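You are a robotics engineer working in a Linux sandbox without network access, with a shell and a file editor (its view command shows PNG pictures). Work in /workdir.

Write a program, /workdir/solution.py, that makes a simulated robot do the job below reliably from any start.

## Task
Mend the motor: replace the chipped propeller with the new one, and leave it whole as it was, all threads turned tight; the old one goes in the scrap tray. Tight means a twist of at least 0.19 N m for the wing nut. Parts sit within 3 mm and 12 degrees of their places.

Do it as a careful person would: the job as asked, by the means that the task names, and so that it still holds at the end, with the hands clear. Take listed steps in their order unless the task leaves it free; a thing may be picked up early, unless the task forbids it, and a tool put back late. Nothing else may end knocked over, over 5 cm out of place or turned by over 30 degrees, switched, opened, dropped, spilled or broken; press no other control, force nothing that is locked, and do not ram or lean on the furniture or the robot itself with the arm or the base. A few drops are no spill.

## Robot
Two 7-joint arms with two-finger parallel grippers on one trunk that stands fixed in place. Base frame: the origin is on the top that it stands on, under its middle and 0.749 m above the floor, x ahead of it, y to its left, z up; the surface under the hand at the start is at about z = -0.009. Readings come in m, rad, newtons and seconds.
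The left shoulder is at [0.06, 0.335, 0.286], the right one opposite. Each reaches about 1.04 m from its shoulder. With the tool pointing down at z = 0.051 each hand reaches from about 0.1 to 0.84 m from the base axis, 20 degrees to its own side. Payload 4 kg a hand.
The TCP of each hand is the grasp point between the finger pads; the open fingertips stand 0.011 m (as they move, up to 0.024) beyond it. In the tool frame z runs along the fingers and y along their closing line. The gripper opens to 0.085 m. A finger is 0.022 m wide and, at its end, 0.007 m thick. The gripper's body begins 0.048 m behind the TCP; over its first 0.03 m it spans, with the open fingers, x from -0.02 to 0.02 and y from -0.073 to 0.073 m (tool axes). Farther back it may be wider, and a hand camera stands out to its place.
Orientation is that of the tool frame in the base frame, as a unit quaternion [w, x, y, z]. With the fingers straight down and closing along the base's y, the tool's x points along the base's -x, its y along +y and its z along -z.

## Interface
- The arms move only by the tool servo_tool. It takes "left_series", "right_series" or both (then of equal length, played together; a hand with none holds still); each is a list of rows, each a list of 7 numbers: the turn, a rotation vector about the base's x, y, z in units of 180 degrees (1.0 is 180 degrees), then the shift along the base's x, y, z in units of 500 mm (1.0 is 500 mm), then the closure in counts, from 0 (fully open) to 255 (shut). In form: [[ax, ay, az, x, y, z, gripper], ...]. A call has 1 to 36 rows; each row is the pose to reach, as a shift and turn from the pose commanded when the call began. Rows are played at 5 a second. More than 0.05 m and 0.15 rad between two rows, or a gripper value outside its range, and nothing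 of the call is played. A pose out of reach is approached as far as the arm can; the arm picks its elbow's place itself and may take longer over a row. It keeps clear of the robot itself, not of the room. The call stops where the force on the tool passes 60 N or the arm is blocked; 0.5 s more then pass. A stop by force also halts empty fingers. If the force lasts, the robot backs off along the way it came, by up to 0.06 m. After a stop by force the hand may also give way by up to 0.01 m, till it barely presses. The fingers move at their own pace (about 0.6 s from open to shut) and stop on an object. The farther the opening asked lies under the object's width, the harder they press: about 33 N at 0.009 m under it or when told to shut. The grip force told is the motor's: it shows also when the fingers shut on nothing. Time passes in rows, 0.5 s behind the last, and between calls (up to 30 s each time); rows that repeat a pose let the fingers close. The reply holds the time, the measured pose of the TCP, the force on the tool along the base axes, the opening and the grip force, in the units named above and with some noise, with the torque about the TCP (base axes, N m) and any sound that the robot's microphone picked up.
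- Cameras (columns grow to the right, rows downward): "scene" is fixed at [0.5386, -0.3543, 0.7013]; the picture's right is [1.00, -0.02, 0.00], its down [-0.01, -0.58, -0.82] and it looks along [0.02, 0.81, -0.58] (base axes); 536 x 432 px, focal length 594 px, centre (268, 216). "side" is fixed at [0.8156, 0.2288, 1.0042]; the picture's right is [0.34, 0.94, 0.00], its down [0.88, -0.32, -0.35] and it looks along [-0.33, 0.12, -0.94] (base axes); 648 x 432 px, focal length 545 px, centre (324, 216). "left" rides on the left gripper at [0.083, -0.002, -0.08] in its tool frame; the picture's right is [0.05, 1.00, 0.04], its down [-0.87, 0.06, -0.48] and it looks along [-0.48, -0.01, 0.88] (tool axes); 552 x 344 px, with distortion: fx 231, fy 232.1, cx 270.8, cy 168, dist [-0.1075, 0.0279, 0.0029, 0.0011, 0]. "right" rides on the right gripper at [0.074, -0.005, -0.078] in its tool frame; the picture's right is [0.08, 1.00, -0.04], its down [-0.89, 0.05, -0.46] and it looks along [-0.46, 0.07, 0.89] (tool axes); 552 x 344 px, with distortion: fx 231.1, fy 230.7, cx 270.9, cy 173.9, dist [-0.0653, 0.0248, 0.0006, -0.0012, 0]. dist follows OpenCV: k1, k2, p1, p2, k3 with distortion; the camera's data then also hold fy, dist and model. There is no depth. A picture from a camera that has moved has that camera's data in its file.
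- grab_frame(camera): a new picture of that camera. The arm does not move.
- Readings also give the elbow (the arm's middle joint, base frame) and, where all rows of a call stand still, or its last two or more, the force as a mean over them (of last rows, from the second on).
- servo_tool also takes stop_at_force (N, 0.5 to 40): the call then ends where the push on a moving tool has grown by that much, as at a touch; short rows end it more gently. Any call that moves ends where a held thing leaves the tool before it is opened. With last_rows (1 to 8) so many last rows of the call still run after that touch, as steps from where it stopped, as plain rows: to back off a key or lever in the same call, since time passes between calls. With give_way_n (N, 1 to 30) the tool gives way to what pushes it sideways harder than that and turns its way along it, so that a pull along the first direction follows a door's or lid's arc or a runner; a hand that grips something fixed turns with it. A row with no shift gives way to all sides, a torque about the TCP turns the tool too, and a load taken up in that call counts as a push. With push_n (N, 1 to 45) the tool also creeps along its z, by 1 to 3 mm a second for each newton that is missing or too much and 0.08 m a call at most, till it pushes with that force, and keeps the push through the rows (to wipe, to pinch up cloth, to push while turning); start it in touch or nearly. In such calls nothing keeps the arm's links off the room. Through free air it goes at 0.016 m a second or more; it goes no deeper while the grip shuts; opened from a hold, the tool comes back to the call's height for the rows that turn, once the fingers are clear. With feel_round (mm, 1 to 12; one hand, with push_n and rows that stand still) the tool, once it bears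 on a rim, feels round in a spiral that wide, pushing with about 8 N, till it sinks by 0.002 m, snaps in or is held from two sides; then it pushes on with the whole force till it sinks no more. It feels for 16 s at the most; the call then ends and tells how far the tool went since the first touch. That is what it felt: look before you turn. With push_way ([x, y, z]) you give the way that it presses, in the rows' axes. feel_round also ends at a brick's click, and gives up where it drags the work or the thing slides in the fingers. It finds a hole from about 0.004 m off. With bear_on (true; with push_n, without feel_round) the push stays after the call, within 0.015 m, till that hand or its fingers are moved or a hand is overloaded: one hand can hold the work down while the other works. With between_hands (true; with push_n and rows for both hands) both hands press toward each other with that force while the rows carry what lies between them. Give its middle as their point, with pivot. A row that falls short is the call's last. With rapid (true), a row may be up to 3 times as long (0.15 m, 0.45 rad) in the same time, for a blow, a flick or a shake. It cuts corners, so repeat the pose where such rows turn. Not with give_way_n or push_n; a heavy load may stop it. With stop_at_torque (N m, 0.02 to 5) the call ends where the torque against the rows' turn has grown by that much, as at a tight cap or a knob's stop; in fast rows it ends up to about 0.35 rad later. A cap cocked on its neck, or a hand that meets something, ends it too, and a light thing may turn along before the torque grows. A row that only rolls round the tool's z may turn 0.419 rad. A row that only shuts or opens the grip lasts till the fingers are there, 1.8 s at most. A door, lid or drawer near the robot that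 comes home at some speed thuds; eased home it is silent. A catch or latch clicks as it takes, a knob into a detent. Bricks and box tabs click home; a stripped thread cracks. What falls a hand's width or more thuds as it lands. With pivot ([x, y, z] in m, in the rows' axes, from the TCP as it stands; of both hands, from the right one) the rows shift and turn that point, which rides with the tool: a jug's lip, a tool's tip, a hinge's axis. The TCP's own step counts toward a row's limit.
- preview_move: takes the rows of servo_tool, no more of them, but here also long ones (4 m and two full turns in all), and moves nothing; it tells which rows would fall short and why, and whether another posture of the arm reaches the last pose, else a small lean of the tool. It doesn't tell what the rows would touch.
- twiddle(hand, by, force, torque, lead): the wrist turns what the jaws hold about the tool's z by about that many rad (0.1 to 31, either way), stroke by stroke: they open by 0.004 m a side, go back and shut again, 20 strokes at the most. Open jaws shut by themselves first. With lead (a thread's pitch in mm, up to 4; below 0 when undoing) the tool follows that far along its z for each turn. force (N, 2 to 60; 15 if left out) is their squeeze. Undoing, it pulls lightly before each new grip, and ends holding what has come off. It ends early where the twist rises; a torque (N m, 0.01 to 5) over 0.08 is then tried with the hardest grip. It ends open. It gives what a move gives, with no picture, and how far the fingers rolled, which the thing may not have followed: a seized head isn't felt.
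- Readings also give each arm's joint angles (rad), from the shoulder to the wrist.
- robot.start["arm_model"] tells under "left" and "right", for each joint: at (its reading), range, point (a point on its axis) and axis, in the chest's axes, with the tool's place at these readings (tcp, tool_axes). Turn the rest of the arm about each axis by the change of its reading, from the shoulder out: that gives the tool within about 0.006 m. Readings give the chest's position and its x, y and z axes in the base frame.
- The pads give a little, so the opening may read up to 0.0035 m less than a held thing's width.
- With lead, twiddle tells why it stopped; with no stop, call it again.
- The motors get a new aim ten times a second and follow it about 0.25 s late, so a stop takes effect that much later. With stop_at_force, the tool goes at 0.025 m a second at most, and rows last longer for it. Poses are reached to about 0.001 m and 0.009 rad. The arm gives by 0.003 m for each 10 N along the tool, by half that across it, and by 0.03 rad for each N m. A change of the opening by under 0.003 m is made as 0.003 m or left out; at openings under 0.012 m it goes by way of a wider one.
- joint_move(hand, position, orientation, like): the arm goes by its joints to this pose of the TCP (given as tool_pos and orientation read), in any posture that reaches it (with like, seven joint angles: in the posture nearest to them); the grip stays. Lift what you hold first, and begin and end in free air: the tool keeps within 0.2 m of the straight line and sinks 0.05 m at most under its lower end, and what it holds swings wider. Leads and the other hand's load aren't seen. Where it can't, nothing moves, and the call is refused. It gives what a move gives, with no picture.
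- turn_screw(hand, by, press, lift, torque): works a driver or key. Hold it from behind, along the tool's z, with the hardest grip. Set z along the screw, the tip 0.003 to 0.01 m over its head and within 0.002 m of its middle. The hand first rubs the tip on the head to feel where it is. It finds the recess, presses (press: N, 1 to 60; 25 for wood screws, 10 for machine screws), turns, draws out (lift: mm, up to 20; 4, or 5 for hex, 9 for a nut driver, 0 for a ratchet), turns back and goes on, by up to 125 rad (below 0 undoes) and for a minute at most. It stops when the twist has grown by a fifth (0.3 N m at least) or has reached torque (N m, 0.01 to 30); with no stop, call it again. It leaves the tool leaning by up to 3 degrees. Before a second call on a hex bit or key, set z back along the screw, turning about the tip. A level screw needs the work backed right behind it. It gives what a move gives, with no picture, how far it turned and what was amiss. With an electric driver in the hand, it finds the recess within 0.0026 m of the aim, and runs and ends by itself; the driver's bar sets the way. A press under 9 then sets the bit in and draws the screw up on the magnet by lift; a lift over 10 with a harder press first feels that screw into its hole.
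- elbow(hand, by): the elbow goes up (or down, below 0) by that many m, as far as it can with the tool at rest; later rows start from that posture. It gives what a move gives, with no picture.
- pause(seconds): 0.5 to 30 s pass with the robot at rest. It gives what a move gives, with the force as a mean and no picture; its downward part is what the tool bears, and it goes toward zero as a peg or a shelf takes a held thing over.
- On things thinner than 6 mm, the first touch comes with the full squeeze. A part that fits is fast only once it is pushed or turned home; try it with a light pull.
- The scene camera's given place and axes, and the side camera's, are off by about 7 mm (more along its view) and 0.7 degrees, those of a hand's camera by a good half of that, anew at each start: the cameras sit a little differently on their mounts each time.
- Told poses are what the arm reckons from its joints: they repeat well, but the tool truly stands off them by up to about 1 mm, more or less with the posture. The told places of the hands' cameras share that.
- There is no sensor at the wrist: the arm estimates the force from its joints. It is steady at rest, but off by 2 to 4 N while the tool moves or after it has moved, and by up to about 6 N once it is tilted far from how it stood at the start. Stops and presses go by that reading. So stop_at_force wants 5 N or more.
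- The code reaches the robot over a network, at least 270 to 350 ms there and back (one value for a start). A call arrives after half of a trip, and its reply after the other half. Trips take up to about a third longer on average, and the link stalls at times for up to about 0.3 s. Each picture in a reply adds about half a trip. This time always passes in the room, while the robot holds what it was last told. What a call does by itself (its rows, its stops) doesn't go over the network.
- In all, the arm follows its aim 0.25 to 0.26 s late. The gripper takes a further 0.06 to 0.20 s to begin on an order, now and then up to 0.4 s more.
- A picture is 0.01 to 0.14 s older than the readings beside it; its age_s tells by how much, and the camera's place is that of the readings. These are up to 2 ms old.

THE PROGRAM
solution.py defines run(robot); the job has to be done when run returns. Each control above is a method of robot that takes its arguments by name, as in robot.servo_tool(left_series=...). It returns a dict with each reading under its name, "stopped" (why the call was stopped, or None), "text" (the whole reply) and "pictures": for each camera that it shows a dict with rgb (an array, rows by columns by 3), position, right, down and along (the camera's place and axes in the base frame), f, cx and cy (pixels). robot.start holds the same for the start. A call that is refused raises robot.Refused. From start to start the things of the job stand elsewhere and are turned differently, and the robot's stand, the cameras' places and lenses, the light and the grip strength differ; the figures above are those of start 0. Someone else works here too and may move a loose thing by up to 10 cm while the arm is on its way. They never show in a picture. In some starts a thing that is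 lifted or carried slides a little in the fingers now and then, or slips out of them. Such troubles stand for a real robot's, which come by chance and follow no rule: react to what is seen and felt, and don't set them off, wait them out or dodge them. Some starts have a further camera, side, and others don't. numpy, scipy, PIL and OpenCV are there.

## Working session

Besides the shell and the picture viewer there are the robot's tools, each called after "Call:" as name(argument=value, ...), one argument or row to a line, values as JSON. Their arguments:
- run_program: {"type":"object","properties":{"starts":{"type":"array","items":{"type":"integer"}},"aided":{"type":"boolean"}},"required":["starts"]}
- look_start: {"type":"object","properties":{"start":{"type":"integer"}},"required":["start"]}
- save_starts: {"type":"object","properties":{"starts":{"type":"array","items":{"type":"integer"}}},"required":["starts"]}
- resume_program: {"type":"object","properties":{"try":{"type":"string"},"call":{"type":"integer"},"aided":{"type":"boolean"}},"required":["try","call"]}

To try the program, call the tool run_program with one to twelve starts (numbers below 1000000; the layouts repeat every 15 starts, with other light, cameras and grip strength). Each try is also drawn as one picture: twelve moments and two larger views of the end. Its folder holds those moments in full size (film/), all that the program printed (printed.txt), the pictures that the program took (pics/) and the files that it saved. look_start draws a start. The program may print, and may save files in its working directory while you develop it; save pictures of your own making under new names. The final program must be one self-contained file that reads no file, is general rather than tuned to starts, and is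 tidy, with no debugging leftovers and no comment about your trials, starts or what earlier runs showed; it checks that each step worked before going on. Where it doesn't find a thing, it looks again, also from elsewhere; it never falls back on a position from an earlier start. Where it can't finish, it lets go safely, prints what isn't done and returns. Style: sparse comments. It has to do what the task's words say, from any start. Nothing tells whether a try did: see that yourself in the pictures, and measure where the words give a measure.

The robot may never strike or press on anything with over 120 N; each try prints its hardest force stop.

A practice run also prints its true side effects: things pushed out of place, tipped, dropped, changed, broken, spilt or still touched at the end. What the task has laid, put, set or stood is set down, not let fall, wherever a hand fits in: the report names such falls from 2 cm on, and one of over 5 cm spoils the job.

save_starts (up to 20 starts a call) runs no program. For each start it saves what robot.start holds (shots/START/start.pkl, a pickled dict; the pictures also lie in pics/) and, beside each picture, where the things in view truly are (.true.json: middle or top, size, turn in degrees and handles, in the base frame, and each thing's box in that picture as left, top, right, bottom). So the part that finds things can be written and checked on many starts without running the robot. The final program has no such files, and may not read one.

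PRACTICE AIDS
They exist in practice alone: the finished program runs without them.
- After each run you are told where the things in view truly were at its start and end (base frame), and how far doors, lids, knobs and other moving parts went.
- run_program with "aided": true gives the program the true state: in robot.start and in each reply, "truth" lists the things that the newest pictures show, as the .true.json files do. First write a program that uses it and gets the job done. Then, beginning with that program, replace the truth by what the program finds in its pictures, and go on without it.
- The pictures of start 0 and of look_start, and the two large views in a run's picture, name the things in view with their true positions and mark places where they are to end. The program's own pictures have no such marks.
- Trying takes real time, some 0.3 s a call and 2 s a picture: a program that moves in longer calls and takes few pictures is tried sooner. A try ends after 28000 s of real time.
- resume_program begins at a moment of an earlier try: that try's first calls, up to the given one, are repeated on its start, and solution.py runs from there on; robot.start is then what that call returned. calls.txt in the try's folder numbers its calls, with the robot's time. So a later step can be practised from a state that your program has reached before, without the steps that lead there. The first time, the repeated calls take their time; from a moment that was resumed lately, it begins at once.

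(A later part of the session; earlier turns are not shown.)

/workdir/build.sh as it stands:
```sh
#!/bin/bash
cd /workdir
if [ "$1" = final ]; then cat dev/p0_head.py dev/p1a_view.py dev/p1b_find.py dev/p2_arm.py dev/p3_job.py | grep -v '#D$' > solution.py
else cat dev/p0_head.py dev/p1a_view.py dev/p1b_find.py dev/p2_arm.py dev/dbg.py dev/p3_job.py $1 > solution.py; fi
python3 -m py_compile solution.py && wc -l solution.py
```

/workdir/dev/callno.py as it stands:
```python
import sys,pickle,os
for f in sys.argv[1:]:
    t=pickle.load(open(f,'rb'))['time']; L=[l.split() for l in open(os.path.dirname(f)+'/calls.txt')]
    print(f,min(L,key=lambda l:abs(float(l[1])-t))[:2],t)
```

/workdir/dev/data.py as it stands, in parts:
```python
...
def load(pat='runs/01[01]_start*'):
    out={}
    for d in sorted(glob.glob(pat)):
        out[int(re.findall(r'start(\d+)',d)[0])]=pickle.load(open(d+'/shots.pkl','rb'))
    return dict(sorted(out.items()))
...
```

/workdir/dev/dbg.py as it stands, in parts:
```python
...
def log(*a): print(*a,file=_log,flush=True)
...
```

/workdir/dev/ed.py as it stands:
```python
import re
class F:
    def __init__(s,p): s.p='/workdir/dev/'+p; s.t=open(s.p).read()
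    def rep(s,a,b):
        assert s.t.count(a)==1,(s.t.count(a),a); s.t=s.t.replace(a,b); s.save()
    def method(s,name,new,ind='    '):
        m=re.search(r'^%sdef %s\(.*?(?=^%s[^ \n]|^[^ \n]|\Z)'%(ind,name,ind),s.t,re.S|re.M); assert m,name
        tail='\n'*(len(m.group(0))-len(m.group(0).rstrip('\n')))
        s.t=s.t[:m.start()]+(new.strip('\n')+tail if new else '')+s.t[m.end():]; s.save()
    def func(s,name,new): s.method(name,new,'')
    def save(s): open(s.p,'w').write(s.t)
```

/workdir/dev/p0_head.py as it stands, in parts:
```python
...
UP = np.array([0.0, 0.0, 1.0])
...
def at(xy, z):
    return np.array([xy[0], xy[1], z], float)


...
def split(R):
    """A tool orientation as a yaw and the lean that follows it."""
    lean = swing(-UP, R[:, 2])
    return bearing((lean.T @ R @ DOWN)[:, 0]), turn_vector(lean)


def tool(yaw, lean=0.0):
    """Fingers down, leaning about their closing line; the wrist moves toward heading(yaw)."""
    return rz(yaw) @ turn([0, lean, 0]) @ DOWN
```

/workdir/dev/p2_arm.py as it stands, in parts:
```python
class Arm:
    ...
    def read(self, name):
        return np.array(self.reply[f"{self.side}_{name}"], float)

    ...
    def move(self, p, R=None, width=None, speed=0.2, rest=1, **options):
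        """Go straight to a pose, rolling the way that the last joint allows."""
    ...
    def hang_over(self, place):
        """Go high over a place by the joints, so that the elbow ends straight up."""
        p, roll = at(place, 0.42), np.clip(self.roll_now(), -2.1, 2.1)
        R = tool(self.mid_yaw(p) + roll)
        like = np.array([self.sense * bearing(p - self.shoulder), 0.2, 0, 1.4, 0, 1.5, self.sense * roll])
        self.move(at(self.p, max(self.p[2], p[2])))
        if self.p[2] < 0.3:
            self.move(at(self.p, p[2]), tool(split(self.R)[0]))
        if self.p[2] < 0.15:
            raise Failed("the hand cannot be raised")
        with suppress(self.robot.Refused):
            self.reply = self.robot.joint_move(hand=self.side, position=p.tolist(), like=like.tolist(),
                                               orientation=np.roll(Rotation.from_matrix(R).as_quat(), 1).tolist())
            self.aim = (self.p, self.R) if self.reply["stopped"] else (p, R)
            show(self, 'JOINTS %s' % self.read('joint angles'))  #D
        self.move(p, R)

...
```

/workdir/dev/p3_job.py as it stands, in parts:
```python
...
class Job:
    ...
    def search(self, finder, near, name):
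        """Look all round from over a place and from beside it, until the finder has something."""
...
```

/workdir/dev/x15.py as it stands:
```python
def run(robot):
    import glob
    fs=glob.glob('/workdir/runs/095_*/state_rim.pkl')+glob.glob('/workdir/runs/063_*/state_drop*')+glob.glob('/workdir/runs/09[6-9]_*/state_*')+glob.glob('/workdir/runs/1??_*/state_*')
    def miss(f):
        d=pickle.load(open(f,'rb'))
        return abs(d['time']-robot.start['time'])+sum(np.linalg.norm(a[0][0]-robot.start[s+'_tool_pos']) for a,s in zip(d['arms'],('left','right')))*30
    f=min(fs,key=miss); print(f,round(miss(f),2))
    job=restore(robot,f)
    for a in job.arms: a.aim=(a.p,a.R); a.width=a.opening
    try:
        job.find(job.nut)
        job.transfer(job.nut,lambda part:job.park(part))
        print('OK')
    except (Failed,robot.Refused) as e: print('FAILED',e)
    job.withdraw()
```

```bash
cd /workdir && python3 dev/callno.py runs/109_start539/state_drop1662.pkl runs/109_start537/state_drop904.pkl runs/109_start543/state_drop263.pkl runs/109_start533/state_drop1228.pkl 2>&1 | tail -5
```

```text
runs/109_start539/state_drop1662.pkl ['731', '1662.4'] 1662.4
runs/109_start537/state_drop904.pkl ['406', '904.5'] 904.5
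runs/109_start543/state_drop263.pkl ['127', '263.4'] 263.4
runs/109_start533/state_drop1228.pkl ['513', '1228.2'] 1228.2
```

Call:
resume_program(
  try="109_start539",
  call=731,
  aided=true,
)

```text
start 539: the program ran to its end; ended at 1975 s after 114 calls; force stops 0; side effects: tp nut on the floor; picture: runs/110_start539/film.png
truly, at the start (base frame, m): new propeller middle [0.305, 0.239, 0.01], turned 150.0 degrees; zinc anode washer middle [0.523, 0.398, 0.101], turned 44.0 degrees; wing nut middle [0.523, 0.398, 0.117], turned 44.0 degrees; chipped propeller middle [0.523, 0.398, 0.08], turned 44.0 degrees; scrap tray top [0.664, 0.549, -0.004], turned 52.0 degrees; leaflet middle [0.288, 0.587, 0.125], turned 35.0 degrees
truly, at the end (base frame, m): 
/workdir/runs/109_start539/state_drop1662.pkl 0.02
The wing nut is not where it should be; looking for it.
FAILED the wing nut is nowhere in sight
```

Call:
resume_program(
  try="109_start537",
  call=406,
  aided=true,
)

```text
start 537: the program ran to its end; ended at 982 s after 36 calls; force stops 0; side effects: none; picture: runs/111_start537/film.png
truly, at the start (base frame, m): new propeller middle [0.289, 0.248, 0.011], turned -62.0 degrees; zinc anode washer middle [0.429, 0.416, 0.103], turned 51.0 degrees; wing nut middle [0.429, 0.416, 0.12], turned -42.0 degrees; chipped propeller middle [0.429, 0.416, 0.081], turned 51.0 degrees; scrap tray top [0.548, 0.584, -0.003], turned 38.0 degrees; leaflet middle [0.175, 0.644, 0.127], turned 49.0 degrees; scrap tray middle [0.548, 0.584, 0.005], turned 38.0 degrees
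truly, at the end (base frame, m): new propeller middle [0.3, 0.256, 0.011], turned -65.0 degrees; zinc anode washer middle [0.534, 0.292, -0.001], turned -140.0 degrees; wing nut middle [0.441, 0.25, 0.005], turned 130.0 degrees; chipped propeller middle [0.43, 0.417, 0.081], turned 52.0 degrees; scrap tray top [0.548, 0.584, -0.003], turned 38.0 degrees; scrap tray middle [0.548, 0.584, 0.005], turned 38.0 degrees
/workdir/runs/109_start537/state_drop904.pkl 0.03
FAILED the hand cannot be raised
```

Call:
resume_program(
  try="109_start543",
  call=127,
  aided=true,
)

```text
start 543: the program ran to its end; ended at 672 s after 173 calls; force stops 0; side effects: none; picture: runs/112_start543/film.png
truly, at the start (base frame, m): new propeller middle [0.281, 0.29, 0.011], turned -41.0 degrees; zinc anode washer middle [0.5, 0.37, 0.103], turned 44.0 degrees; wing nut middle [0.5, 0.37, 0.118], turned 44.0 degrees; chipped propeller middle [0.5, 0.37, 0.081], turned 44.0 degrees; scrap tray top [0.621, 0.512, -0.002], turned 33.0 degrees; leaflet middle [0.36, 0.656, 0.127], turned 31.0 degrees; scrap tray middle [0.621, 0.512, 0.005], turned 33.0 degrees
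truly, at the end (base frame, m): new propeller middle [0.281, 0.29, 0.011], turned -41.0 degrees; zinc anode washer middle [0.5, 0.37, 0.103], turned 44.0 degrees; wing nut middle [0.501, 0.21, 0.005], turned -120.0 degrees; chipped propeller middle [0.5, 0.37, 0.081], turned 44.0 degrees; scrap tray top [0.622, 0.512, -0.002], turned 33.0 degrees; scrap tray middle [0.622, 0.512, 0.005], turned 33.0 degrees
/workdir/runs/109_start543/state_drop263.pkl 0.02
The wing nut is not where it should be; looking for it.
OK
```

```bash
cd /workdir && grep -v part_in runs/110_start539/log.txt | cut -c1-330 | head -50; echo -----; tail -16 runs/111_start537/log.txt | cut -c1-330; tail -8 runs/111_start537/calls.txt | cut -c1-200; python3 - <<'EOF'
import pickle,numpy as np
d=pickle.load(open('/workdir/runs/109_start537/state_drop904.pkl','rb'))
m=d['model']['left']
for k in m: print(k,np.round(m[k],3).tolist())
EOF
```

```text
STATE lambda_wing nut t=1693.6 [ 0.466  0.274  0.485  1.885 -0.159  1.018 -2.145]
== take wing nut
   go t=1701.4 p [0.3844 0.3242 0.1757] err [-0.3 -0.5  0. ] yaw 150.2 roll -0.51 lean [-13.4 -23.3] F [ 3.1  1.8 -0.7] Mz -0.12 open 0.0563  
again wing nut #3 [0.4335 0.2969 0.0045] yaw 60.3 tilt 90.0 score 0.84 
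   reach t=1705.6 p [0.3837 0.3249 0.1179] err [-0.1 -0.4  0.9] yaw 150.6 roll -0.50 lean [-13.3 -23.3] F [2.3 2.5 1.8] Mz -0.12 open 0.0563  
again wing nut #4 [0.4329 0.2964 0.0045] yaw 59.9 tilt 90.0 score 0.76 
   reach t=1708.6 p [0.397  0.319  0.0912] err [0. 0. 0.] yaw 150.1 roll -0.49 lean [-13.7 -23.2] F [2.2 3.2 1.7] Mz -0.21 open 0.0563  ['left hand out of reach, approached as far as the arm can: row 7 (row 7: joint 4, 7 at its end (1 is at the shoulder); short by 0.006 m and 0.0 rad)']
   BLOCKED at 75.1
   go t=1711.1 p [0.3599 0.3409 0.1765] err [-0.1 -0.   0.6] yaw 150.4 roll -0.56 lean [-13.2 -22.8] F [2.9 1.9 0. ] Mz -0.23 open 0.0563  
   go t=1744.5 p [0.3868 0.2846 0.1752] err [-0.4  0.1 -0.5] yaw -165.0 roll 0.40 lean [  6.2 -21.8] F [1.7 1.2 0.9] Mz 0.04 open 0.0532  
again wing nut #8 [0.4342 0.2961 0.0045] yaw 60.4 tilt 90.0 score 0.86 
   reach t=1750.5 p [0.4073 0.2888 0.0695] err [-0.3 -0.1 -0.3] yaw -165.0 roll 0.38 lean [  6.1 -21.8] F [1.7 2.6 0.1] Mz 0.05 open 0.0532  
again wing nut #9 [0.434  0.2954 0.0045] yaw 59.8 tilt 90.0 score 0.84 
   reach t=1754.3 p [0.4276 0.2941 0.0191] err [-0.4  0.2 -0. ] yaw -165.5 roll 0.35 lean [  5.9 -21.8] F [3.7 2.  1. ] Mz 0.28 open 0.0532  
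again wing nut #10 [0.4338 0.2957 0.0045] yaw 59.3 tilt 90.0 score 0.73 
   eased t=1756.5 p [0.4276 0.2941 0.0192] err [-0.4  0.2  0.1] yaw -165.5 roll 0.35 lean [  5.9 -21.8] F [3.6 2.  1. ] Mz 0.29 open 0.0413  
   closed t=1757.9 p [0.4278 0.2937 0.0208] err [-0.2 -0.2  1.7] yaw -165.5 roll 0.35 lean [  5.8 -21.9] F [2.  0.9 3.8] Mz 0.1 open 0.0213  
   BLOCKED at -10.0
   go t=1762.1 p [0.3925 0.284  0.1086] err [ 0.2 -0.1  0.1] yaw -165.6 roll 0.39 lean [  5.8 -21.9] F [ 3.5  3.5 -2.3] Mz -0.08 open 0.0584  
   go t=1764.0 p [0.3923 0.2841 0.1753] err [ 0.  -0.  -0.4] yaw -165.5 roll 0.39 lean [  5.9 -21.9] F [ 2.9  1.3 -3.9] Mz 0.13 open 0.0584  
   JOINTS [ 0.07   0.209 -0.017  1.258  0.002  1.674  1.253] t=1804.6 p [0.4584 0.2948 0.4203] err [-0.1  0.4  0.3] yaw 103.2 roll -1.26 lean [-0.1 -0.1] F [ 1.7  1.7 -1.7] Mz 0.03 open 0.0851  
   go t=1810.8 p [0.4333 0.2967 0.1753] err [ 0.1  0.1 -0.4] yaw -135.2 roll 0.87 lean [-0.  -0.3] F [ 1.   3.4 -0.1] Mz 0.22 open 0.0  
   go t=1812.9 p [0.4332 0.297  0.1528] err [-0.   0.4 -0.1] yaw -135.2 roll 0.87 lean [-0.1 -0.1] F [1.9 0.5 1.5] Mz 0.1 open 0.0  
   go t=1818.3 p [0.4332 0.2969 0.0426] err [-0.   0.3 -0.3] yaw -135.2 roll 0.87 lean [-0.1 -0.1] F [0.8 1.  1.2] Mz 0.23 open 0.0  
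   go t=1820.1 p [0.4335 0.2964 0.038 ] err [ 0.3 -0.2  0. ] yaw -135.3 roll 0.87 lean [-0.1 -0.1] F [1.1 2.7 0.4] Mz 0.01 open 0.0 stopped in row 5 (left hand): the force on the tool changed by as much as was asked; the commanded pose now lies on the row's line 
   go t=1821.4 p [0.4336 0.2964 0.0379] err [0.1 0.  1.4] yaw -135.3 roll 0.87 lean [-0.1 -0.3] F [0.4 3.  5.2] Mz -0.02 open 0.0  
   go t=1825.3 p [0.3954 0.2578 0.0363] err [ 0.8  0.3 -0.2] yaw -135.2 roll 1.00 lean [0.1 0. ] F [ 1.   1.9 -0.7] Mz 0.07 open 0.0  
   go t=1827.4 p [0.3956 0.2579 0.1309] err [ 0.2  0.1 -0.4] yaw -135.2 roll 1.00 lean [0. 0.] F [ 1.3  2.2 -0.5] Mz 0.1 open 0.0  
   go t=1829.1 p [0.3955 0.2583 0.1757] err [0.1 0.5 0. ] yaw -135.2 roll 1.00 lean [0. 0.] F [0.7 2.1 0. ] Mz -0.01 open 0.0  
   go t=1863.1 p [0.4455 0.2496 0.1754] err [ 0.4  0.3 -0.3] yaw -66.2 roll 2.19 lean [19.   8.5] F [ 1.4  2.2 -0.4] Mz 0.06 open 0.056  
again wing nut #17 [0.4266 0.2897 0.0045] yaw 23.0 tilt 90.0 score 0.71 
   reach t=1869.0 p [0.4363 0.2666 0.0695] err [-0.2  0.1 -0.6] yaw -67.0 roll 2.14 lean [19.2  8.3] F [ 2.7  1.1 -0.5] Mz 0.23 open 0.056  
again wing nut #18 [0.426  0.2896 0.0045] yaw 23.8 tilt 90.0 score 0.69 
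   reach t=1873.0 p [0.4281 0.2846 0.0186] err [-0.1  0.  -0.2] yaw -66.2 roll 2.11 lean [19.1  8.6] F [1.7 1.  0.6] Mz 0.2 open 0.056  
again wing nut #19 [0.4257 0.2901 0.0045] yaw 23.9 tilt 90.0 score 0.83 
   eased t=1875.2 p [0.4284 0.2844 0.0188] err [ 0.2 -0.2  0. ] yaw -66.2 roll 2.11 lean [19.1  8.6] F [1.8 1.  0.6] Mz 0.2 open 0.0437  
   closed t=1876.9 p [0.4284 0.2843 0.019 ] err [ 0.2 -0.3  0.2] yaw -66.2 roll 2.11 lean [19.   8.5] F [1.3 1.  3.4] Mz 0.2 open 0.043  
   go t=1878.3 p [0.431  0.2805 0.0301] err [ 0.9  0.1 -0.1] yaw -66.2 roll 2.12 lean [19.   8.5] F [ 0.4  0.8 -3. ] Mz -0.11 open 0.043  
   go t=1880.4 p [0.4449 0.2497 0.1188] err [ 0.1  0.  -0.1] yaw -66.2 roll 2.19 lean [19.   8.5] F [ 1.3  0.6 -1.7] Mz -0.01 open 0.043  
   go t=1882.2 p [0.4451 0.25   0.1758] err [0.3 0.3 0.1] yaw -66.2 roll 2.19 lean [19.   8.5] F [ 2.1  1.4 -2. ] Mz 0.05 open 0.043  
   go t=1886.5 p [0.5203 0.2356 0.1755] err [-0.1  0.2 -0.2] yaw -149.8 roll 0.73 lean [ 10.6 -18. ] F [1.6 2.7 0.1] Mz -0.18 open 0.043  
spot [ 0.525  0.238 -0.006] clear 0.073824115301167 valid 1.0 0.0
   go t=1889.2 p [0.5213 0.2357 0.06  ] err [0. 0. 0.] yaw -149.7 roll 0.73 lean [ 10.6 -17.9] F [-0.4  2.7  1.2] Mz 0.12 open 0.0255 stopped in row 8 (left hand): the held thing left the tool; the commanded pose is now the measured one 
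   DROPPED t=1889.2 p [0.5213 0.2357 0.06  ] err [0. 0. 0.] yaw -149.7 roll 0.73 lean [ 10.6 -17.9] F [-0.4  2.7  1.2] Mz 0.12 open 0.0255 stopped in row 8 (left hand): the held thing left the tool; the commanded pose is now the measured one 
STATE drop1890 t=1890.8 [ 0.663  0.649  0.393  2.032  0.185  0.272 -1.072]
   go t=1893.1 p [0.5209 0.2359 0.176 ] err [-0.4  0.2  0.3] yaw -149.8 roll 0.73 lean [ 10.6 -18. ] F [ 2.9  3.3 -1.2] Mz -0.31 open 0.0595  
-----
again wing nut #5 [0.5273 0.3187 0.0054] yaw -12.1 tilt 90.0 score 0.70 ERR [0.3 0.7 1.4] yaw -0.1 tilt 90
   eased t=948.6 p [0.5279 0.3204 0.0186] err [0.4 0.4 0.3] yaw -101.8 roll 1.38 lean [-5.7  1.2] F [-0.2 -0.2 -0.6] Mz 0.11 open 0.0441  
   closed t=950.4 p [0.5277 0.3206 0.0189] err [0.2 0.6 0.6] yaw -101.8 roll 1.38 lean [-5.8  1.1] F [-0.5 -0.4  0.1] Mz 0.12 open 0.043  
   go t=951.8 p [0.5275 0.3227 0.0308] err [-0.4  0.9 -0. ] yaw -101.8 roll 1.38 lean [-5.7  1.2] F [-0.3  0.8 -0.5] Mz 0.16 open 0.043  
   go t=953.8 p [0.5297 0.3328 0.1258] err [0.3 0.7 0.5] yaw -101.8 roll 1.35 lean [-5.8  1.1] F [ 0.   0.7 -1.5] Mz 0.08 open 0.043  
   go t=955.7 p [0.5295 0.3326 0.1773] err [0.1 0.5 0.7] yaw -101.8 roll 1.35 lean [-5.8  1.1] F [-0.8 -0.5 -1.1] Mz 0.07 open 0.043  
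   go t=960.0 p [0.4398 0.2518 0.1768] err [-0.2  0.5  0.2] yaw -149.8 roll 0.73 lean [ 29.  -50.3] F [ 3.  -1.  -0.6] Mz 0.34 open 0.043  
spot [ 0.45   0.257 -0.005] clear 0.07158910531638177 valid 0.4793388429752066 0.0
   go t=963.1 p [0.4402 0.2523 0.0501] err [ 0.2  1.  -0.3] yaw -149.7 roll 0.73 lean [ 29.2 -50.5] F [ 3.4 -2.5 -0.5] Mz 0.48 open 0.043  
regard wing nut #7 [0.4499 0.2578 0.0422] yaw 135.7 tilt 25.7 score 0.75 ERR [-1.1 -0.2  0.2] yaw -2.3 tilt 26
   shift [-0.9  0.1  0.8] turn [15.  -0.2 -5.4] 
   go t=965.1 p [0.44   0.2526 0.0501] err [0. 0. 0.] yaw -151.2 roll 0.70 lean [ 27.4 -51. ] F [ 2.4 -1.9 -0.6] Mz 0.32 open 0.043  ['left hand out of reach, approached as far as the arm can: row 2 (row 2: joint 4 at its end (1 is at the shoulder); short by 0.002 m and 0.105 rad)']
   go t=972.8 p [0.4406 0.2512 0.0181] err [0. 0. 0.] yaw -158.3 roll 0.58 lean [ 19.7 -55. ] F [ 3.8 -2.5 -0.3] Mz 0.54 open 0.043  ['left hand out of reach, approached as far as the arm can: row 15 (row 15: joint 4, 6 at its end (1 is at the shoulder); short by 0.004 m and 0.017 rad)']
   go t=975.3 p [0.4407 0.2497 0.0239] err [0. 0. 0.] yaw -158.4 roll 0.59 lean [ 19.6 -55. ] F [ 2.9 -1.6 -1.7] Mz 0.37 open 0.0595  ['left hand out of reach, approached as far as the arm can: row 2 (row 2: joint 4, 6 at its end (1 is at the shoulder); short by 0.016 m and 0.0 rad)']
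   go t=976.5 p [0.4421 0.2491 0.0299] err [0. 0. 0.] yaw -157.8 roll 0.60 lean [ 20.2 -54.7] F [ 3.4 -0.5 -1.2] Mz 0.31 open 0.0595  ['left hand out of reach, approached as far as the arm can: row 2 (row 2: joint 4, 6 at its end (1 is at the shoulder); short by 0.016 m and 0.0 rad)']
   go t=980.2 p [0.4398 0.2427 0.0549] err [0. 0. 0.] yaw -157.4 roll 0.62 lean [ 20.3 -53.1] F [ 2.3 -0.4 -0.8] Mz 0.08 open 0.0595  ['left hand out of reach, approached as far as the arm can: row 2 (row 2: joint 4, 6 at its end (1 is at the shoulder); short by 0.017 m and 0.0 rad)']
435 972.8 s servo_tool
436 974.0 s servo_tool
437 975.3 s servo_tool
438 976.5 s servo_tool
439 977.8 s servo_tool
440 979.0 s servo_tool
441 980.2 s servo_tool
442 981.7 s servo_tool
at [-0.189, 0.196, 0.509, 1.56, -0.096, 1.411, -2.436]
range [[-3.054, 3.054], [-2.199, 2.199], [-3.054, 3.054], [0.035, 2.531], [-3.054, 3.054], [-2.042, 2.042], [-3.054, 3.054]]
point [[0.06, 0.33, -0.128], [0.059, 0.335, 0.0], [0.098, 0.349, 0.206], [0.142, 0.352, 0.412], [0.303, 0.481, 0.378], [0.383, 0.548, 0.362], [0.383, 0.548, 0.194]]
axis [[0.0, 0.0, -1.0], [-0.188, 0.982, 0.0], [0.191, 0.037, 0.981], [-0.634, 0.768, 0.095], [0.752, 0.64, -0.159], [-0.648, 0.761, -0.0], [0.0, -0.0, -1.0]]Traceback (most recent call last):
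  File "<stdin>", line 4, in <module>
    return _wrapfunc(a, 'round', decimals=decimals, out=out)
    return _wrapit(obj, method, *args, **kwds)
    result = getattr(arr, method)(*args, **kwds)
numpy._core._exceptions._UFuncOutputCastingError: Cannot cast ufunc 'multiply' output from dtype('float64') to dtype('bool') with casting rule 'same_kind'
```

View /workdir/runs/110_start539/film.png

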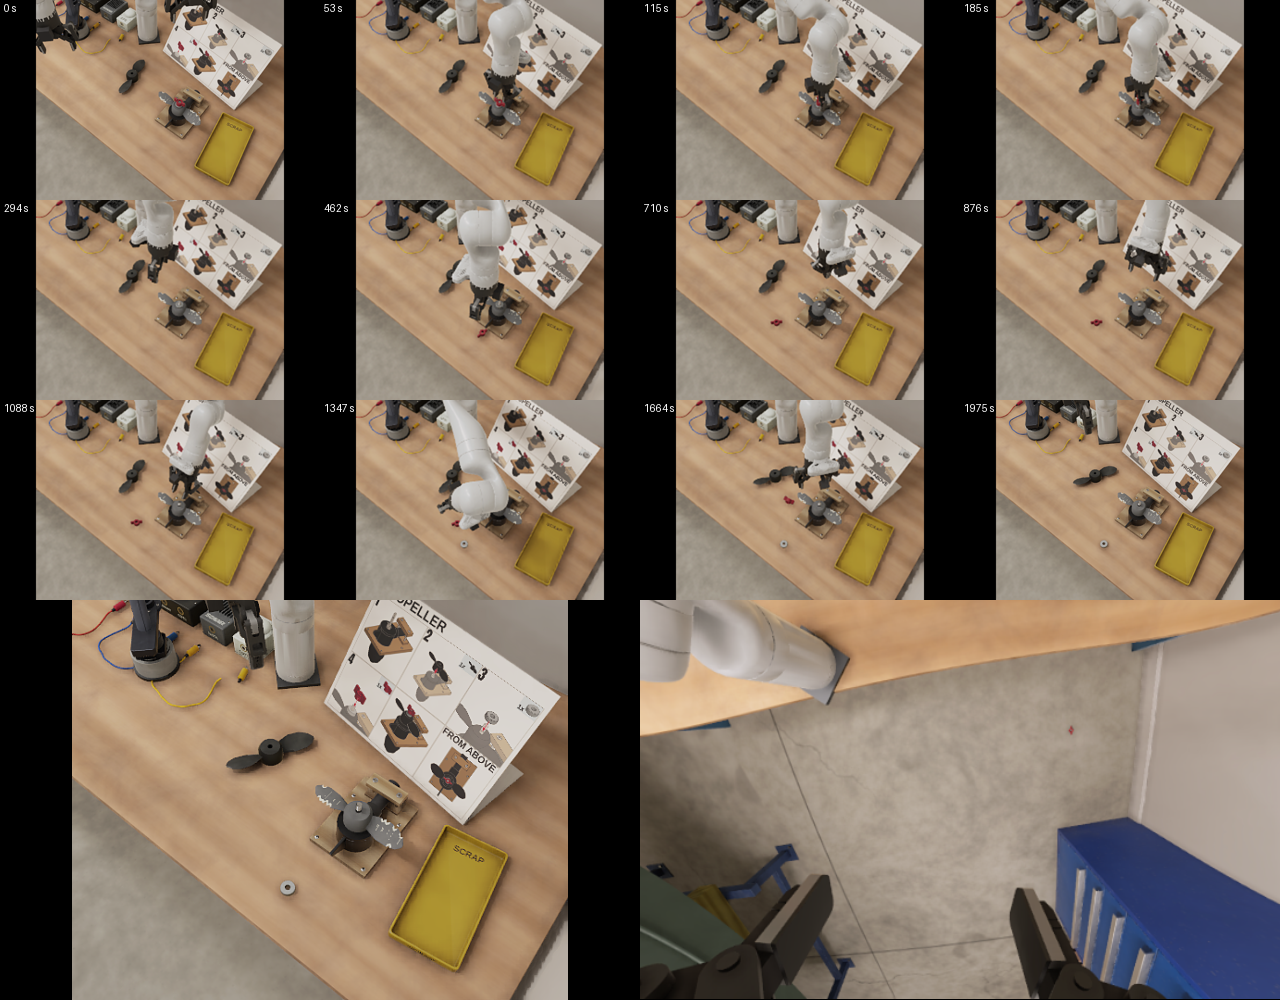

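```bash
cd /workdir && cat nat.py; echo ----; cat drops.py; ls dev | head -80
```

```text
import glob,re,numpy as np
n=0;rows=[]
for d in sorted(glob.glob('runs/*')):
    try: L=open(d+'/log.txt').read().split('\n'); P=open(d+'/printed.txt').read()
    except: continue
    if not('propeller is replaced' in P or 'Stopped' in P): continue
    if sum('DROPPED' in l and 'left the tool' not in l for l in L)>=2: continue
    c=[l for l in L if l.startswith('cal wing nut')]
    if not c: continue
    vec=lambda s:np.array(s.split(),float)
    sh=vec(re.search(r'\[([^]]*)\]',c[0]).group(1)); n+=1; part=''
    for i,l in enumerate(L):
        if l.startswith('== '): part=l[3:]
        if 'DROPPED' in l:
            p=vec(re.search(r'p \[([^]]*)\]',l).group(1))
            nx=[m for m in L[i:i+12] if 'ERR' in m and m.startswith(('part_in','again','find'))]
            if nx:
                a=re.findall(r'\[([^]]*)\]',nx[0]); t=vec(a[0])-vec(a[1])/1e3
                print(d[5:],part.ljust(24),'at %.3f h %.3f'%(np.hypot(*(p-sh)[:2]),p[2]-sh[2]+0.124),'-> %.3f z %.3f'%(np.hypot(*(t-sh)[:2]),t[2]-sh[2]+0.124),'tilt',nx[0].split()[-1],'OK' if 'is replaced' in P else 'FAIL')
print(n)
----
import re,glob,numpy as np,sys
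for d in sorted(glob.glob('runs/0*')):
    try: L=open(d+'/log.txt').read().split('\n'); P=open(d+'/printed.txt').read()
    except: continue
    forced=[float(x) for x in re.findall(r'FORCED .*? (\d+) s',P)]
    name=ph=None; c=None
    for l in L:
        if l.startswith('STATE') and 'drop' not in l: ph=l[6:].split(' t=')[0]
        m=re.match(r'\s+(\w+) t=([\d.]+) p \[([^\]]*)\]',l)
        if not m: continue
        p=np.array(m.group(3).split(),float); t=float(m.group(2))
        if m.group(1)=='closed': c=(t,p)
        if m.group(1)=='DROPPED' and not any(abs(t-f)<3 for f in forced):
            print(d[5:],ph,'dt %.0f'%(t-c[0]),'dxy %.0f dz %.0f'%(1e3*np.linalg.norm((p-c[1])[:2]),1e3*(p-c[1])[2]),'z0 %.0f'%(c[1][2]*1e3))
_e.py
base.py
brief.sh
c1.py
cal.pkl
callno.py
data.py
dbg.py
e1.py
e2.py
e3.py
e4.py
e5.py
e6.py
e7.py
ed.py
final_055.py
final_082.py
final_091.py
fitnut.py
fitprop.py
ik.py
lib0.py
nset.pkl
p0_head.py
p1a_view.py
p1b_find.bak6
p1b_find.bak7
p1b_find.bak8
p1b_find.py
p2_arm.bak9
p2_arm.py
p3_job.bak1
p3_job.bak2
p3_job.bak3
p3_job.bak4
p3_job.bak5
p3_job.bak6
p3_job.bak7
p3_job.bak8
p3_job.bak9
p3_job.py
prop.pkl
t_530.py
t_a.py
t_b.py
t_bar.py
t_cal.py
t_drop.py
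t_ev.py
t_free.py
t_g2.py
t_geo.py
t_grip.py
t_hand.py
t_lay.py
t_leg.py
t_lie.py
t_map.py
t_motor.py
t_ns.py
t_ns2.py
t_ns3.py
t_part.py
t_peak.py
t_red.py
t_reg.py
t_rim.py
t_rim2.py
t_set.py
t_side.py
t_side2.py
t_tray.py
t_tray2.py
t_v.py
t_v2.py
t_wall.py
t_wash.py
tail_pick.sh
wset.pkl
```

```bash
cd /workdir && cat > nat2.py <<'EOF'
import glob,re,numpy as np
vec=lambda s:np.array(s.split(),float)
for d in sorted(glob.glob('runs/*')):
    try: L=open(d+'/log.txt').read().split('\n'); P=open(d+'/printed.txt').read()
    except: continue
    part=''; closed=None
    for i,l in enumerate(L):
        if l.startswith('== '): part=l[3:]
        m=re.match(r'\s+closed t=([\d.]+) p \[([^\]]*)\].*lean \[([^\]]*)\].*open ([\d.]+)',l)
        if m: closed=(float(m.group(1)),vec(m.group(2)),np.linalg.norm(vec(m.group(3))),m.group(4))
        if 'DROPPED' in l and 'left the tool' in l:
            p=vec(re.search(r'p \[([^]]*)\]',l).group(1)); t=float(re.search(r't=([\d.]+)',l).group(1)); o=re.search(r'open ([\d.]+)',l).group(1)
            nx=[m for m in L[i:i+40] if m.startswith(('again',))]
            e='?'
            if nx:
                a=vec(re.findall(r'\[([^]]*)\]',nx[0])[0]); e='%.3f'%np.hypot(*(a-p)[:2])
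            print(d[5:],part.ljust(22),'z %.3f'%p[2],'open',o,'dt %.0f'%(t-closed[0]),'z0 %.3f lean %.0f w %s'%(closed[1][2],closed[2],closed[3]),'went',e)
EOF
python3 nat2.py
```

```text
016_start1 put new propeller      z 0.164 open 0.0076 dt 2 z0 0.020 lean 0 w 0.0521 went 0.008
016_start12 take chipped propeller z 0.156 open 0.0201 dt 3 z0 0.093 lean 0 w 0.052 went ?
016_start4 put new propeller      z 0.175 open 0.0168 dt 3 z0 0.021 lean 0 w 0.05 went 0.026
016_start7 put new propeller      z 0.178 open 0.0 dt 4 z0 0.024 lean 0 w 0.052 went 0.054
017_start13                        z 0.113 open 0.0412 dt 2 z0 0.019 lean 0 w 0.0521 went 0.014
017_start26                        z 0.109 open 0.0 dt 2 z0 0.028 lean 6 w 0.052 went ?
018_start12 put wing nut           z 0.177 open 0.0095 dt 12 z0 0.144 lean 0 w 0.044 went 0.000
018_start38 put washer             z 0.024 open 0.0 dt 14 z0 0.122 lean 0 w 0.0269 went 0.005
018_start40 put washer             z 0.117 open 0.0 dt 8 z0 0.120 lean 0 w 0.0269 went 0.001
018_start43 put wing nut           z 0.173 open 0.0012 dt 11 z0 0.141 lean 0 w 0.0439 went 0.061
019_start40 take chipped propeller z 0.141 open 0.0155 dt 3 z0 0.089 lean 6 w 0.0521 went 0.178
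019_start43 put wing nut           z 0.174 open 0.0 dt 10 z0 0.141 lean 0 w 0.0439 went 0.014
019_start43 put washer             z 0.173 open 0.0 dt 5 z0 0.122 lean 0 w 0.0269 went 0.035
027_start111 take washer            z 0.154 open 0.0 dt 2 z0 0.130 lean 0 w 0.0269 went 0.160
027_start29 put washer             z 0.109 open 0.0 dt 2 z0 0.020 lean 0 w 0.0268 went 0.002
029_start117 take washer            z 0.151 open 0.0 dt 2 z0 0.125 lean 0 w 0.0269 went 0.309
029_start117 put washer             z 0.111 open 0.0115 dt 8 z0 0.020 lean 0 w 0.0276 went 0.002
029_start118 put washer             z 0.173 open 0.0 dt 5 z0 0.121 lean 0 w 0.026 went 0.043
031_start116 take wing nut          z 0.080 open 0.0232 dt 2 z0 0.025 lean 0 w 0.0441 went 0.027
031_start116 take wing nut          z 0.049 open 0.022 dt 13 z0 0.024 lean 26 w 0.0433 went 0.029
033_start119 take wing nut          z 0.148 open 0.0 dt 20 z0 0.019 lean 18 w 0.0437 went 0.043
033_start119 put wing nut           z 0.040 open 0.0096 dt 12 z0 0.021 lean 0 w 0.044 went 0.006
035_start116 put wing nut           z 0.181 open 0.0198 dt 9 z0 0.026 lean 0 w 0.0441 went 0.002
036_start305 put washer             z 0.097 open 0.0 dt 8 z0 0.124 lean 0 w 0.0266 went 0.007
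036_start305 put washer             z 0.096 open 0.0 dt 9 z0 0.021 lean 0 w 0.0259 went 0.002
036_start306 put new propeller      z 0.173 open 0.0145 dt 4 z0 0.027 lean 18 w 0.0499 went 0.044
036_start308 put washer             z 0.051 open 0.0 dt 13 z0 0.123 lean 0 w 0.026 went 0.002
036_start308 put washer             z 0.175 open 0.0 dt 6 z0 0.019 lean 0 w 0.0275 went 0.002
036_start308 take new propeller     z 0.076 open 0.0185 dt 2 z0 0.021 lean 0 w 0.0504 went 0.002
036_start308 put new propeller      z 0.135 open 0.0 dt 4 z0 0.021 lean 0 w 0.0499 went 0.013
046_start330 take wing nut          z 0.074 open 0.0116 dt 25 z0 0.013 lean 1 w 0.0432 went 0.056
046_start336 take wing nut          z 0.172 open 0.0 dt 60 z0 0.024 lean 7 w 0.0432 went 0.051
047_start346 take wing nut          z 0.142 open 0.0163 dt 4 z0 0.017 lean 27 w 0.0439 went 0.054
047_start346 take wing nut          z 0.051 open 0.0 dt 12 z0 0.017 lean 27 w 0.0439 went 0.038
047_start347 put wing nut           z 0.174 open 0.0012 dt 11 z0 0.141 lean 0 w 0.044 went 0.020
047_start347 put wing nut           z 0.174 open 0.0228 dt 6 z0 0.020 lean 0 w 0.044 went 0.007
047_start348 put wing nut           z 0.177 open 0.0259 dt 7 z0 0.023 lean 0 w 0.0441 went 0.006
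047_start351 take wing nut          z 0.181 open 0.0 dt 6 z0 0.024 lean 36 w 0.0433 went ?
048_start347 take wing nut          z 0.015 open 0.006 dt 29 z0 0.018 lean 36 w 0.0435 went 0.036
048_start347 take wing nut          z 0.168 open 0.0 dt 11 z0 0.015 lean 48 w 0.0432 went ?
049_start367 take wing nut          z 0.177 open 0.0107 dt 8 z0 0.021 lean 28 w 0.0444 went 0.155
054_start388 put new propeller      z 0.123 open 0.0 dt 4 z0 0.019 lean 0 w 0.0499 went 0.002
054_start388 put washer             z 0.173 open 0.0 dt 4 z0 0.017 lean 0 w 0.0276 went 0.000
058_start390 take wing nut          z 0.173 open 0.0 dt 5 z0 0.016 lean 27 w 0.0432 went ?
058_start392 take wing nut          z 0.064 open 0.0264 dt 2 z0 0.016 lean 30 w 0.0431 went 0.001
058_start396 take wing nut          z 0.054 open 0.0145 dt 11 z0 0.023 lean 4 w 0.0432 went 0.099
058_start396 take wing nut          z 0.089 open 0.0 dt 14 z0 0.024 lean 27 w 0.0432 went 0.132
058_start398 take wing nut          z 0.058 open 0.0004 dt 10 z0 0.018 lean 24 w 0.0433 went 0.069
063_start422 take wing nut          z 0.043 open 0.0 dt 1 z0 0.018 lean 25 w 0.0429 went 0.022
063_start422 take wing nut          z 0.042 open 0.0 dt 1 z0 0.018 lean 26 w 0.0433 went 0.009
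063_start423 put wing nut           z 0.177 open 0.0276 dt 7 z0 0.023 lean 0 w 0.044 went 0.002
063_start423 put wing nut           z 0.176 open 0.0 dt 6 z0 0.022 lean 0 w 0.044 went ?
063_start427 take washer            z 0.166 open 0.0 dt 2 z0 0.126 lean 0 w 0.0266 went 0.173
063_start427 take wing nut          z 0.057 open 0.0 dt 13 z0 0.020 lean 42 w 0.0433 went 0.056
063_start428 take washer            z 0.147 open 0.0 dt 2 z0 0.122 lean 0 w 0.0267 went 0.286
063_start428 take washer            z 0.155 open 0.0 dt 2 z0 0.122 lean 0 w 0.0261 went 0.286
063_start428 take washer            z 0.069 open 0.0 dt 2 z0 0.019 lean 18 w 0.0281 went 0.011
063_start428 put washer             z 0.138 open 0.0 dt 3 z0 0.018 lean 15 w 0.0267 went 0.005
063_start428 put washer             z 0.143 open 0.0 dt 4 z0 0.018 lean 12 w 0.0255 went 0.247
063_start431 put wing nut           z 0.181 open 0.0232 dt 11 z0 0.149 lean 2 w 0.0445 went 0.017
063_start432 put wing nut           z 0.177 open 0.0 dt 10 z0 0.144 lean 0 w 0.044 went 0.064
063_start432 take wing nut          z 0.064 open 0.0043 dt 2 z0 0.020 lean 32 w 0.0432 went 0.029
063_start432 take wing nut          z 0.177 open 0.0 dt 8 z0 0.019 lean 31 w 0.0432 went 0.056
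067_start426 take washer            z 0.181 open 0.0 dt 10 z0 0.034 lean 57 w 0.026 went 0.045
069_start428 take wing nut          z 0.061 open 0.0 dt 12 z0 0.038 lean 9 w 0.022 went 0.037
075_start427 put washer             z 0.177 open 0.0 dt 78 z0 0.018 lean 62 w 0.0281 went 0.061
075_start427 put washer             z 0.051 open 0.0 dt 15 z0 0.022 lean 0 w 0.0259 went 0.000
081_start435 take chipped propeller z 0.131 open 0.0376 dt 4 z0 0.024 lean 1 w 0.0504 went 0.055
081_start435 take wing nut          z 0.173 open 0.0 dt 5 z0 0.018 lean 0 w 0.022 went 0.001
081_start438 take chipped propeller z 0.140 open 0.0148 dt 3 z0 0.093 lean 0 w 0.0501 went 0.186
081_start448 put wing nut           z 0.109 open 0.0 dt 10 z0 0.032 lean 3 w 0.022 went 0.001
081_start448 take new propeller     z 0.119 open 0.0 dt 3 z0 0.020 lean 0 w 0.05 went 0.010
083_start1001 take chipped propeller z 0.157 open 0.0283 dt 3 z0 0.096 lean 15 w 0.0503 went 0.195
083_start1019 take washer            z 0.127 open 0.0 dt 3 z0 0.020 lean 0 w 0.026 went 0.020
085_start451 take chipped propeller z 0.172 open 0.0149 dt 8 z0 0.090 lean 0 w 0.0505 went 0.199
085_start451 take washer            z 0.119 open 0.0 dt 3 z0 0.018 lean 0 w 0.0275 went 0.006
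085_start453 take new propeller     z 0.121 open 0.006 dt 3 z0 0.022 lean 6 w 0.05 went 0.022
085_start454 take washer            z 0.150 open 0.0 dt 2 z0 0.124 lean 0 w 0.0267 went 0.162
085_start457 put chipped propeller  z 0.215 open 0.0 dt 61 z0 0.094 lean 0 w 0.0499 went 0.048
086_start465 take chipped propeller z 0.129 open 0.0248 dt 2 z0 0.089 lean 0 w 0.0505 went 0.206
086_start465 put new propeller      z 0.172 open 0.0 dt 10 z0 0.018 lean 27 w 0.0505 went 0.401
086_start468 put wing nut           z 0.176 open 0.0004 dt 7 z0 0.023 lean 0 w 0.044 went 0.014
086_start472 put wing nut           z 0.052 open 0.0076 dt 15 z0 0.145 lean 0 w 0.0441 went 0.000
091_start474 put washer             z 0.113 open 0.0 dt 8 z0 0.126 lean 0 w 0.0269 went 0.001
091_start478 put washer             z 0.173 open 0.0 dt 7 z0 0.017 lean 0 w 0.0281 went 0.045
091_start478 take washer            z 0.095 open 0.0 dt 3 z0 0.017 lean 3 w 0.0276 went 0.003
092_start489 put wing nut           z 0.087 open 0.0 dt 14 z0 0.145 lean 0 w 0.0439 went 0.001
092_start490 take chipped propeller z 0.142 open 0.0123 dt 3 z0 0.089 lean 0 w 0.0499 went 0.180
092_start496 put wing nut           z 0.084 open 0.0056 dt 13 z0 0.141 lean 0 w 0.044 went 0.055
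093_start498 take washer            z 0.165 open 0.0 dt 2 z0 0.125 lean 0 w 0.0269 went 0.170
093_start499 put washer             z 0.175 open 0.0 dt 5 z0 0.123 lean 0 w 0.026 went 0.043
093_start499 put washer             z 0.054 open 0.0 dt 12 z0 0.019 lean 0 w 0.0255 went 0.025
093_start503 put washer             z 0.174 open 0.0 dt 6 z0 0.122 lean 0 w 0.0259 went 0.013
093_start503 take washer            z 0.126 open 0.0 dt 3 z0 0.018 lean 0 w 0.0274 went 0.039
093_start503 put wing nut           z 0.174 open 0.0065 dt 8 z0 0.019 lean 0 w 0.0439 went 0.263
093_start503 take wing nut          z 0.175 open 0.0 dt 8 z0 0.018 lean 29 w 0.0432 went 0.290
095_start1035 take washer            z 0.172 open 0.0 dt 3 z0 0.121 lean 0 w 0.0268 went 0.163
095_start1035 put washer             z 0.173 open 0.0 dt 9 z0 0.018 lean 18 w 0.0276 went ?
095_start515 put washer             z 0.162 open 0.0 dt 5 z0 0.022 lean 12 w 0.0266 went ?
095_start516 put wing nut           z 0.181 open 0.0328 dt 11 z0 0.148 lean 0 w 0.0441 went 0.011
095_start516 put washer             z 0.182 open 0.0 dt 11 z0 0.027 lean 27 w 0.026 went ?
095_start519 put washer             z 0.119 open 0.0 dt 4 z0 0.023 lean 27 w 0.026 went ?
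101_start429 take washer            z 0.109 open 0.0 dt 3 z0 0.022 lean 9 w 0.0257 went 0.019
103_start524 take wing nut          z 0.028 open 0.0203 dt 1 z0 0.020 lean 26 w 0.0429 went 0.017
103_start526 take washer            z 0.174 open 0.0 dt 5 z0 0.018 lean 30 w 0.0265 went 0.089
103_start526 take wing nut          z 0.117 open 0.0 dt 3 z0 0.020 lean 0 w 0.0439 went 0.060
103_start531 take washer            z 0.038 open 0.0 dt 26 z0 0.030 lean 49 w 0.026 went 0.001
103_start531 take wing nut          z 0.037 open 0.0316 dt 1 z0 0.027 lean 28 w 0.0432 went 0.014
103_start531 take wing nut          z 0.181 open 0.0 dt 9 z0 0.023 lean 0 w 0.0432 went 0.190
104_start528 take wing nut          z 0.120 open 0.0127 dt 3 z0 0.020 lean 18 w 0.0432 went 0.027
106_start531 take wing nut          z 0.182 open 0.0 dt 23 z0 0.025 lean 24 w 0.0432 went 0.075
106_start531 take wing nut          z 0.182 open 0.0 dt 12 z0 0.025 lean 24 w 0.0432 went ?
109_start535 take washer            z 0.117 open 0.0 dt 3 z0 0.017 lean 0 w 0.0277 went 0.017
109_start538 put wing nut           z 0.175 open 0.0025 dt 6 z0 0.020 lean 0 w 0.0441 went 0.049
109_start538 put washer             z 0.173 open 0.0 dt 5 z0 0.019 lean 0 w 0.0276 went 0.010
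109_start538 take wing nut          z 0.099 open 0.0 dt 3 z0 0.018 lean 24 w 0.0431 went 0.070
109_start539 take wing nut          z 0.057 open 0.0 dt 13 z0 0.019 lean 30 w 0.043 went 0.096
109_start539 take wing nut          z 0.126 open 0.0 dt 3 z0 0.021 lean 0 w 0.0217 went 0.044
109_start540 take wing nut          z 0.127 open 0.0 dt 4 z0 0.019 lean 0 w 0.0439 went 0.001
109_start540 take wing nut          z 0.048 open 0.0169 dt 14 z0 0.017 lean 24 w 0.0432 went 0.035
109_start540 take washer            z 0.121 open 0.0 dt 2 z0 0.107 lean 0 w 0.0259 went 0.000
109_start540 put wing nut           z 0.172 open 0.0 dt 7 z0 0.019 lean 0 w 0.0439 went 0.036
109_start541 take wing nut          z 0.032 open 0.0307 dt 1 z0 0.029 lean 2 w 0.0435 went 0.014
109_start542 take wing nut          z 0.109 open 0.0 dt 4 z0 0.018 lean 33 w 0.0432 went 0.046
109_start542 take wing nut          z 0.113 open 0.0024 dt 3 z0 0.018 lean 21 w 0.0432 went ?
109_start544 take wing nut          z 0.035 open 0.0132 dt 2 z0 0.021 lean 0 w 0.0439 went 0.016
109_start544 take wing nut          z 0.107 open 0.0 dt 3 z0 0.019 lean 27 w 0.0432 went 0.041
109_start544 put wing nut           z 0.060 open 0.0 dt 11 z0 0.021 lean 0 w 0.0439 went 0.032
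109_start544 take wing nut          z 0.176 open 0.0 dt 11 z0 0.019 lean 27 w 0.0432 went 0.091
110_start539 take wing nut          z 0.060 open 0.0255 dt 12 z0 0.019 lean 21 w 0.043 went ?
```

```bash
cd /workdir/dev && cat > _e.py <<'EOF'
from ed import F
f=F('p2_arm.py')
f.rep('''        if self.p[2] < 0.3:
            self.move(at(self.p, p[2]), tool(split(self.R)[0]))
''','''        if self.p[2] < 0.15:
            self.move(self.p + 0.03 * UP, tool(split(self.R)[0]), stop_at_force=15)
            self.move(at(self.p, p[2]))
''')
EOF
python3 _e.py && cd .. && ./build.sh dev/x15.py
```

```text
1636 solution.py
```

Call:
resume_program(
  try="109_start537",
  call=406,
  aided=true,
)

```text
start 537: the program ran to its end; ended at 1070 s after 69 calls; force stops 0; side effects: none; picture: runs/113_start537/film.png
truly, at the start (base frame, m): new propeller middle [0.289, 0.248, 0.011], turned -62.0 degrees; zinc anode washer middle [0.429, 0.416, 0.103], turned 51.0 degrees; wing nut middle [0.429, 0.416, 0.12], turned -42.0 degrees; chipped propeller middle [0.429, 0.416, 0.081], turned 51.0 degrees; scrap tray top [0.548, 0.584, -0.003], turned 38.0 degrees; leaflet middle [0.175, 0.644, 0.127], turned 49.0 degrees; scrap tray middle [0.548, 0.584, 0.005], turned 38.0 degrees
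truly, at the end (base frame, m): new propeller middle [0.3, 0.256, 0.011], turned -65.0 degrees; zinc anode washer middle [0.534, 0.292, -0.001], turned -140.0 degrees; wing nut middle [0.45, 0.257, 0.005], turned 90.0 degrees; chipped propeller middle [0.43, 0.417, 0.081], turned 52.0 degrees; scrap tray top [0.548, 0.584, -0.003], turned 38.0 degrees
/workdir/runs/109_start537/state_drop904.pkl 0.03
The wing nut is not where it should be; looking for it.
OK
```

```bash
cd /workdir && ./build.sh final && cp solution.py dev/final_114.py && awk 'length>120' solution.py | wc -l; grep -n -E "#D|log\(|show\(|saw\(|keep\(|shot\(|pickle|open\(|truth" solution.py | grep -v "np.log" ; python3 -m pyflakes solution.py 2>&1 | head; grep -n "#" solution.py
```

```text
1538 solution.py
0
python3.13: No module named pyflakes
286:# Heights over the bench of the propeller's seat, the washer's, the nut's and the shaft's end.
288:# How far the nut rolls on its side until a wing is down, and its tilt when it leans on both wings.
714:# The room that knuckles, wrist and camera sweep on the way in, in the tool frame, and points round it all.
719:# Points on the motor, with the blades along x: its leg, clamp, board, fin, body, blades and shaft.
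727:# Where things can lie on it: the middle's y, half the length along x and half that along y.
769:    # Seeing
826:        # The fingertips on the wings give the height, which the pictures leave open.
974:    # Gripping and carrying
1013:            # Leaning fingers reach down to a flat washer with their lower corners only.
1033:            # A nut that is hemmed in is taken in any way that the fingers get round it.
1288:        # A part that is still to be stood up has to be turned the way that the hand can lean.
1312:    # The steps of the job
```

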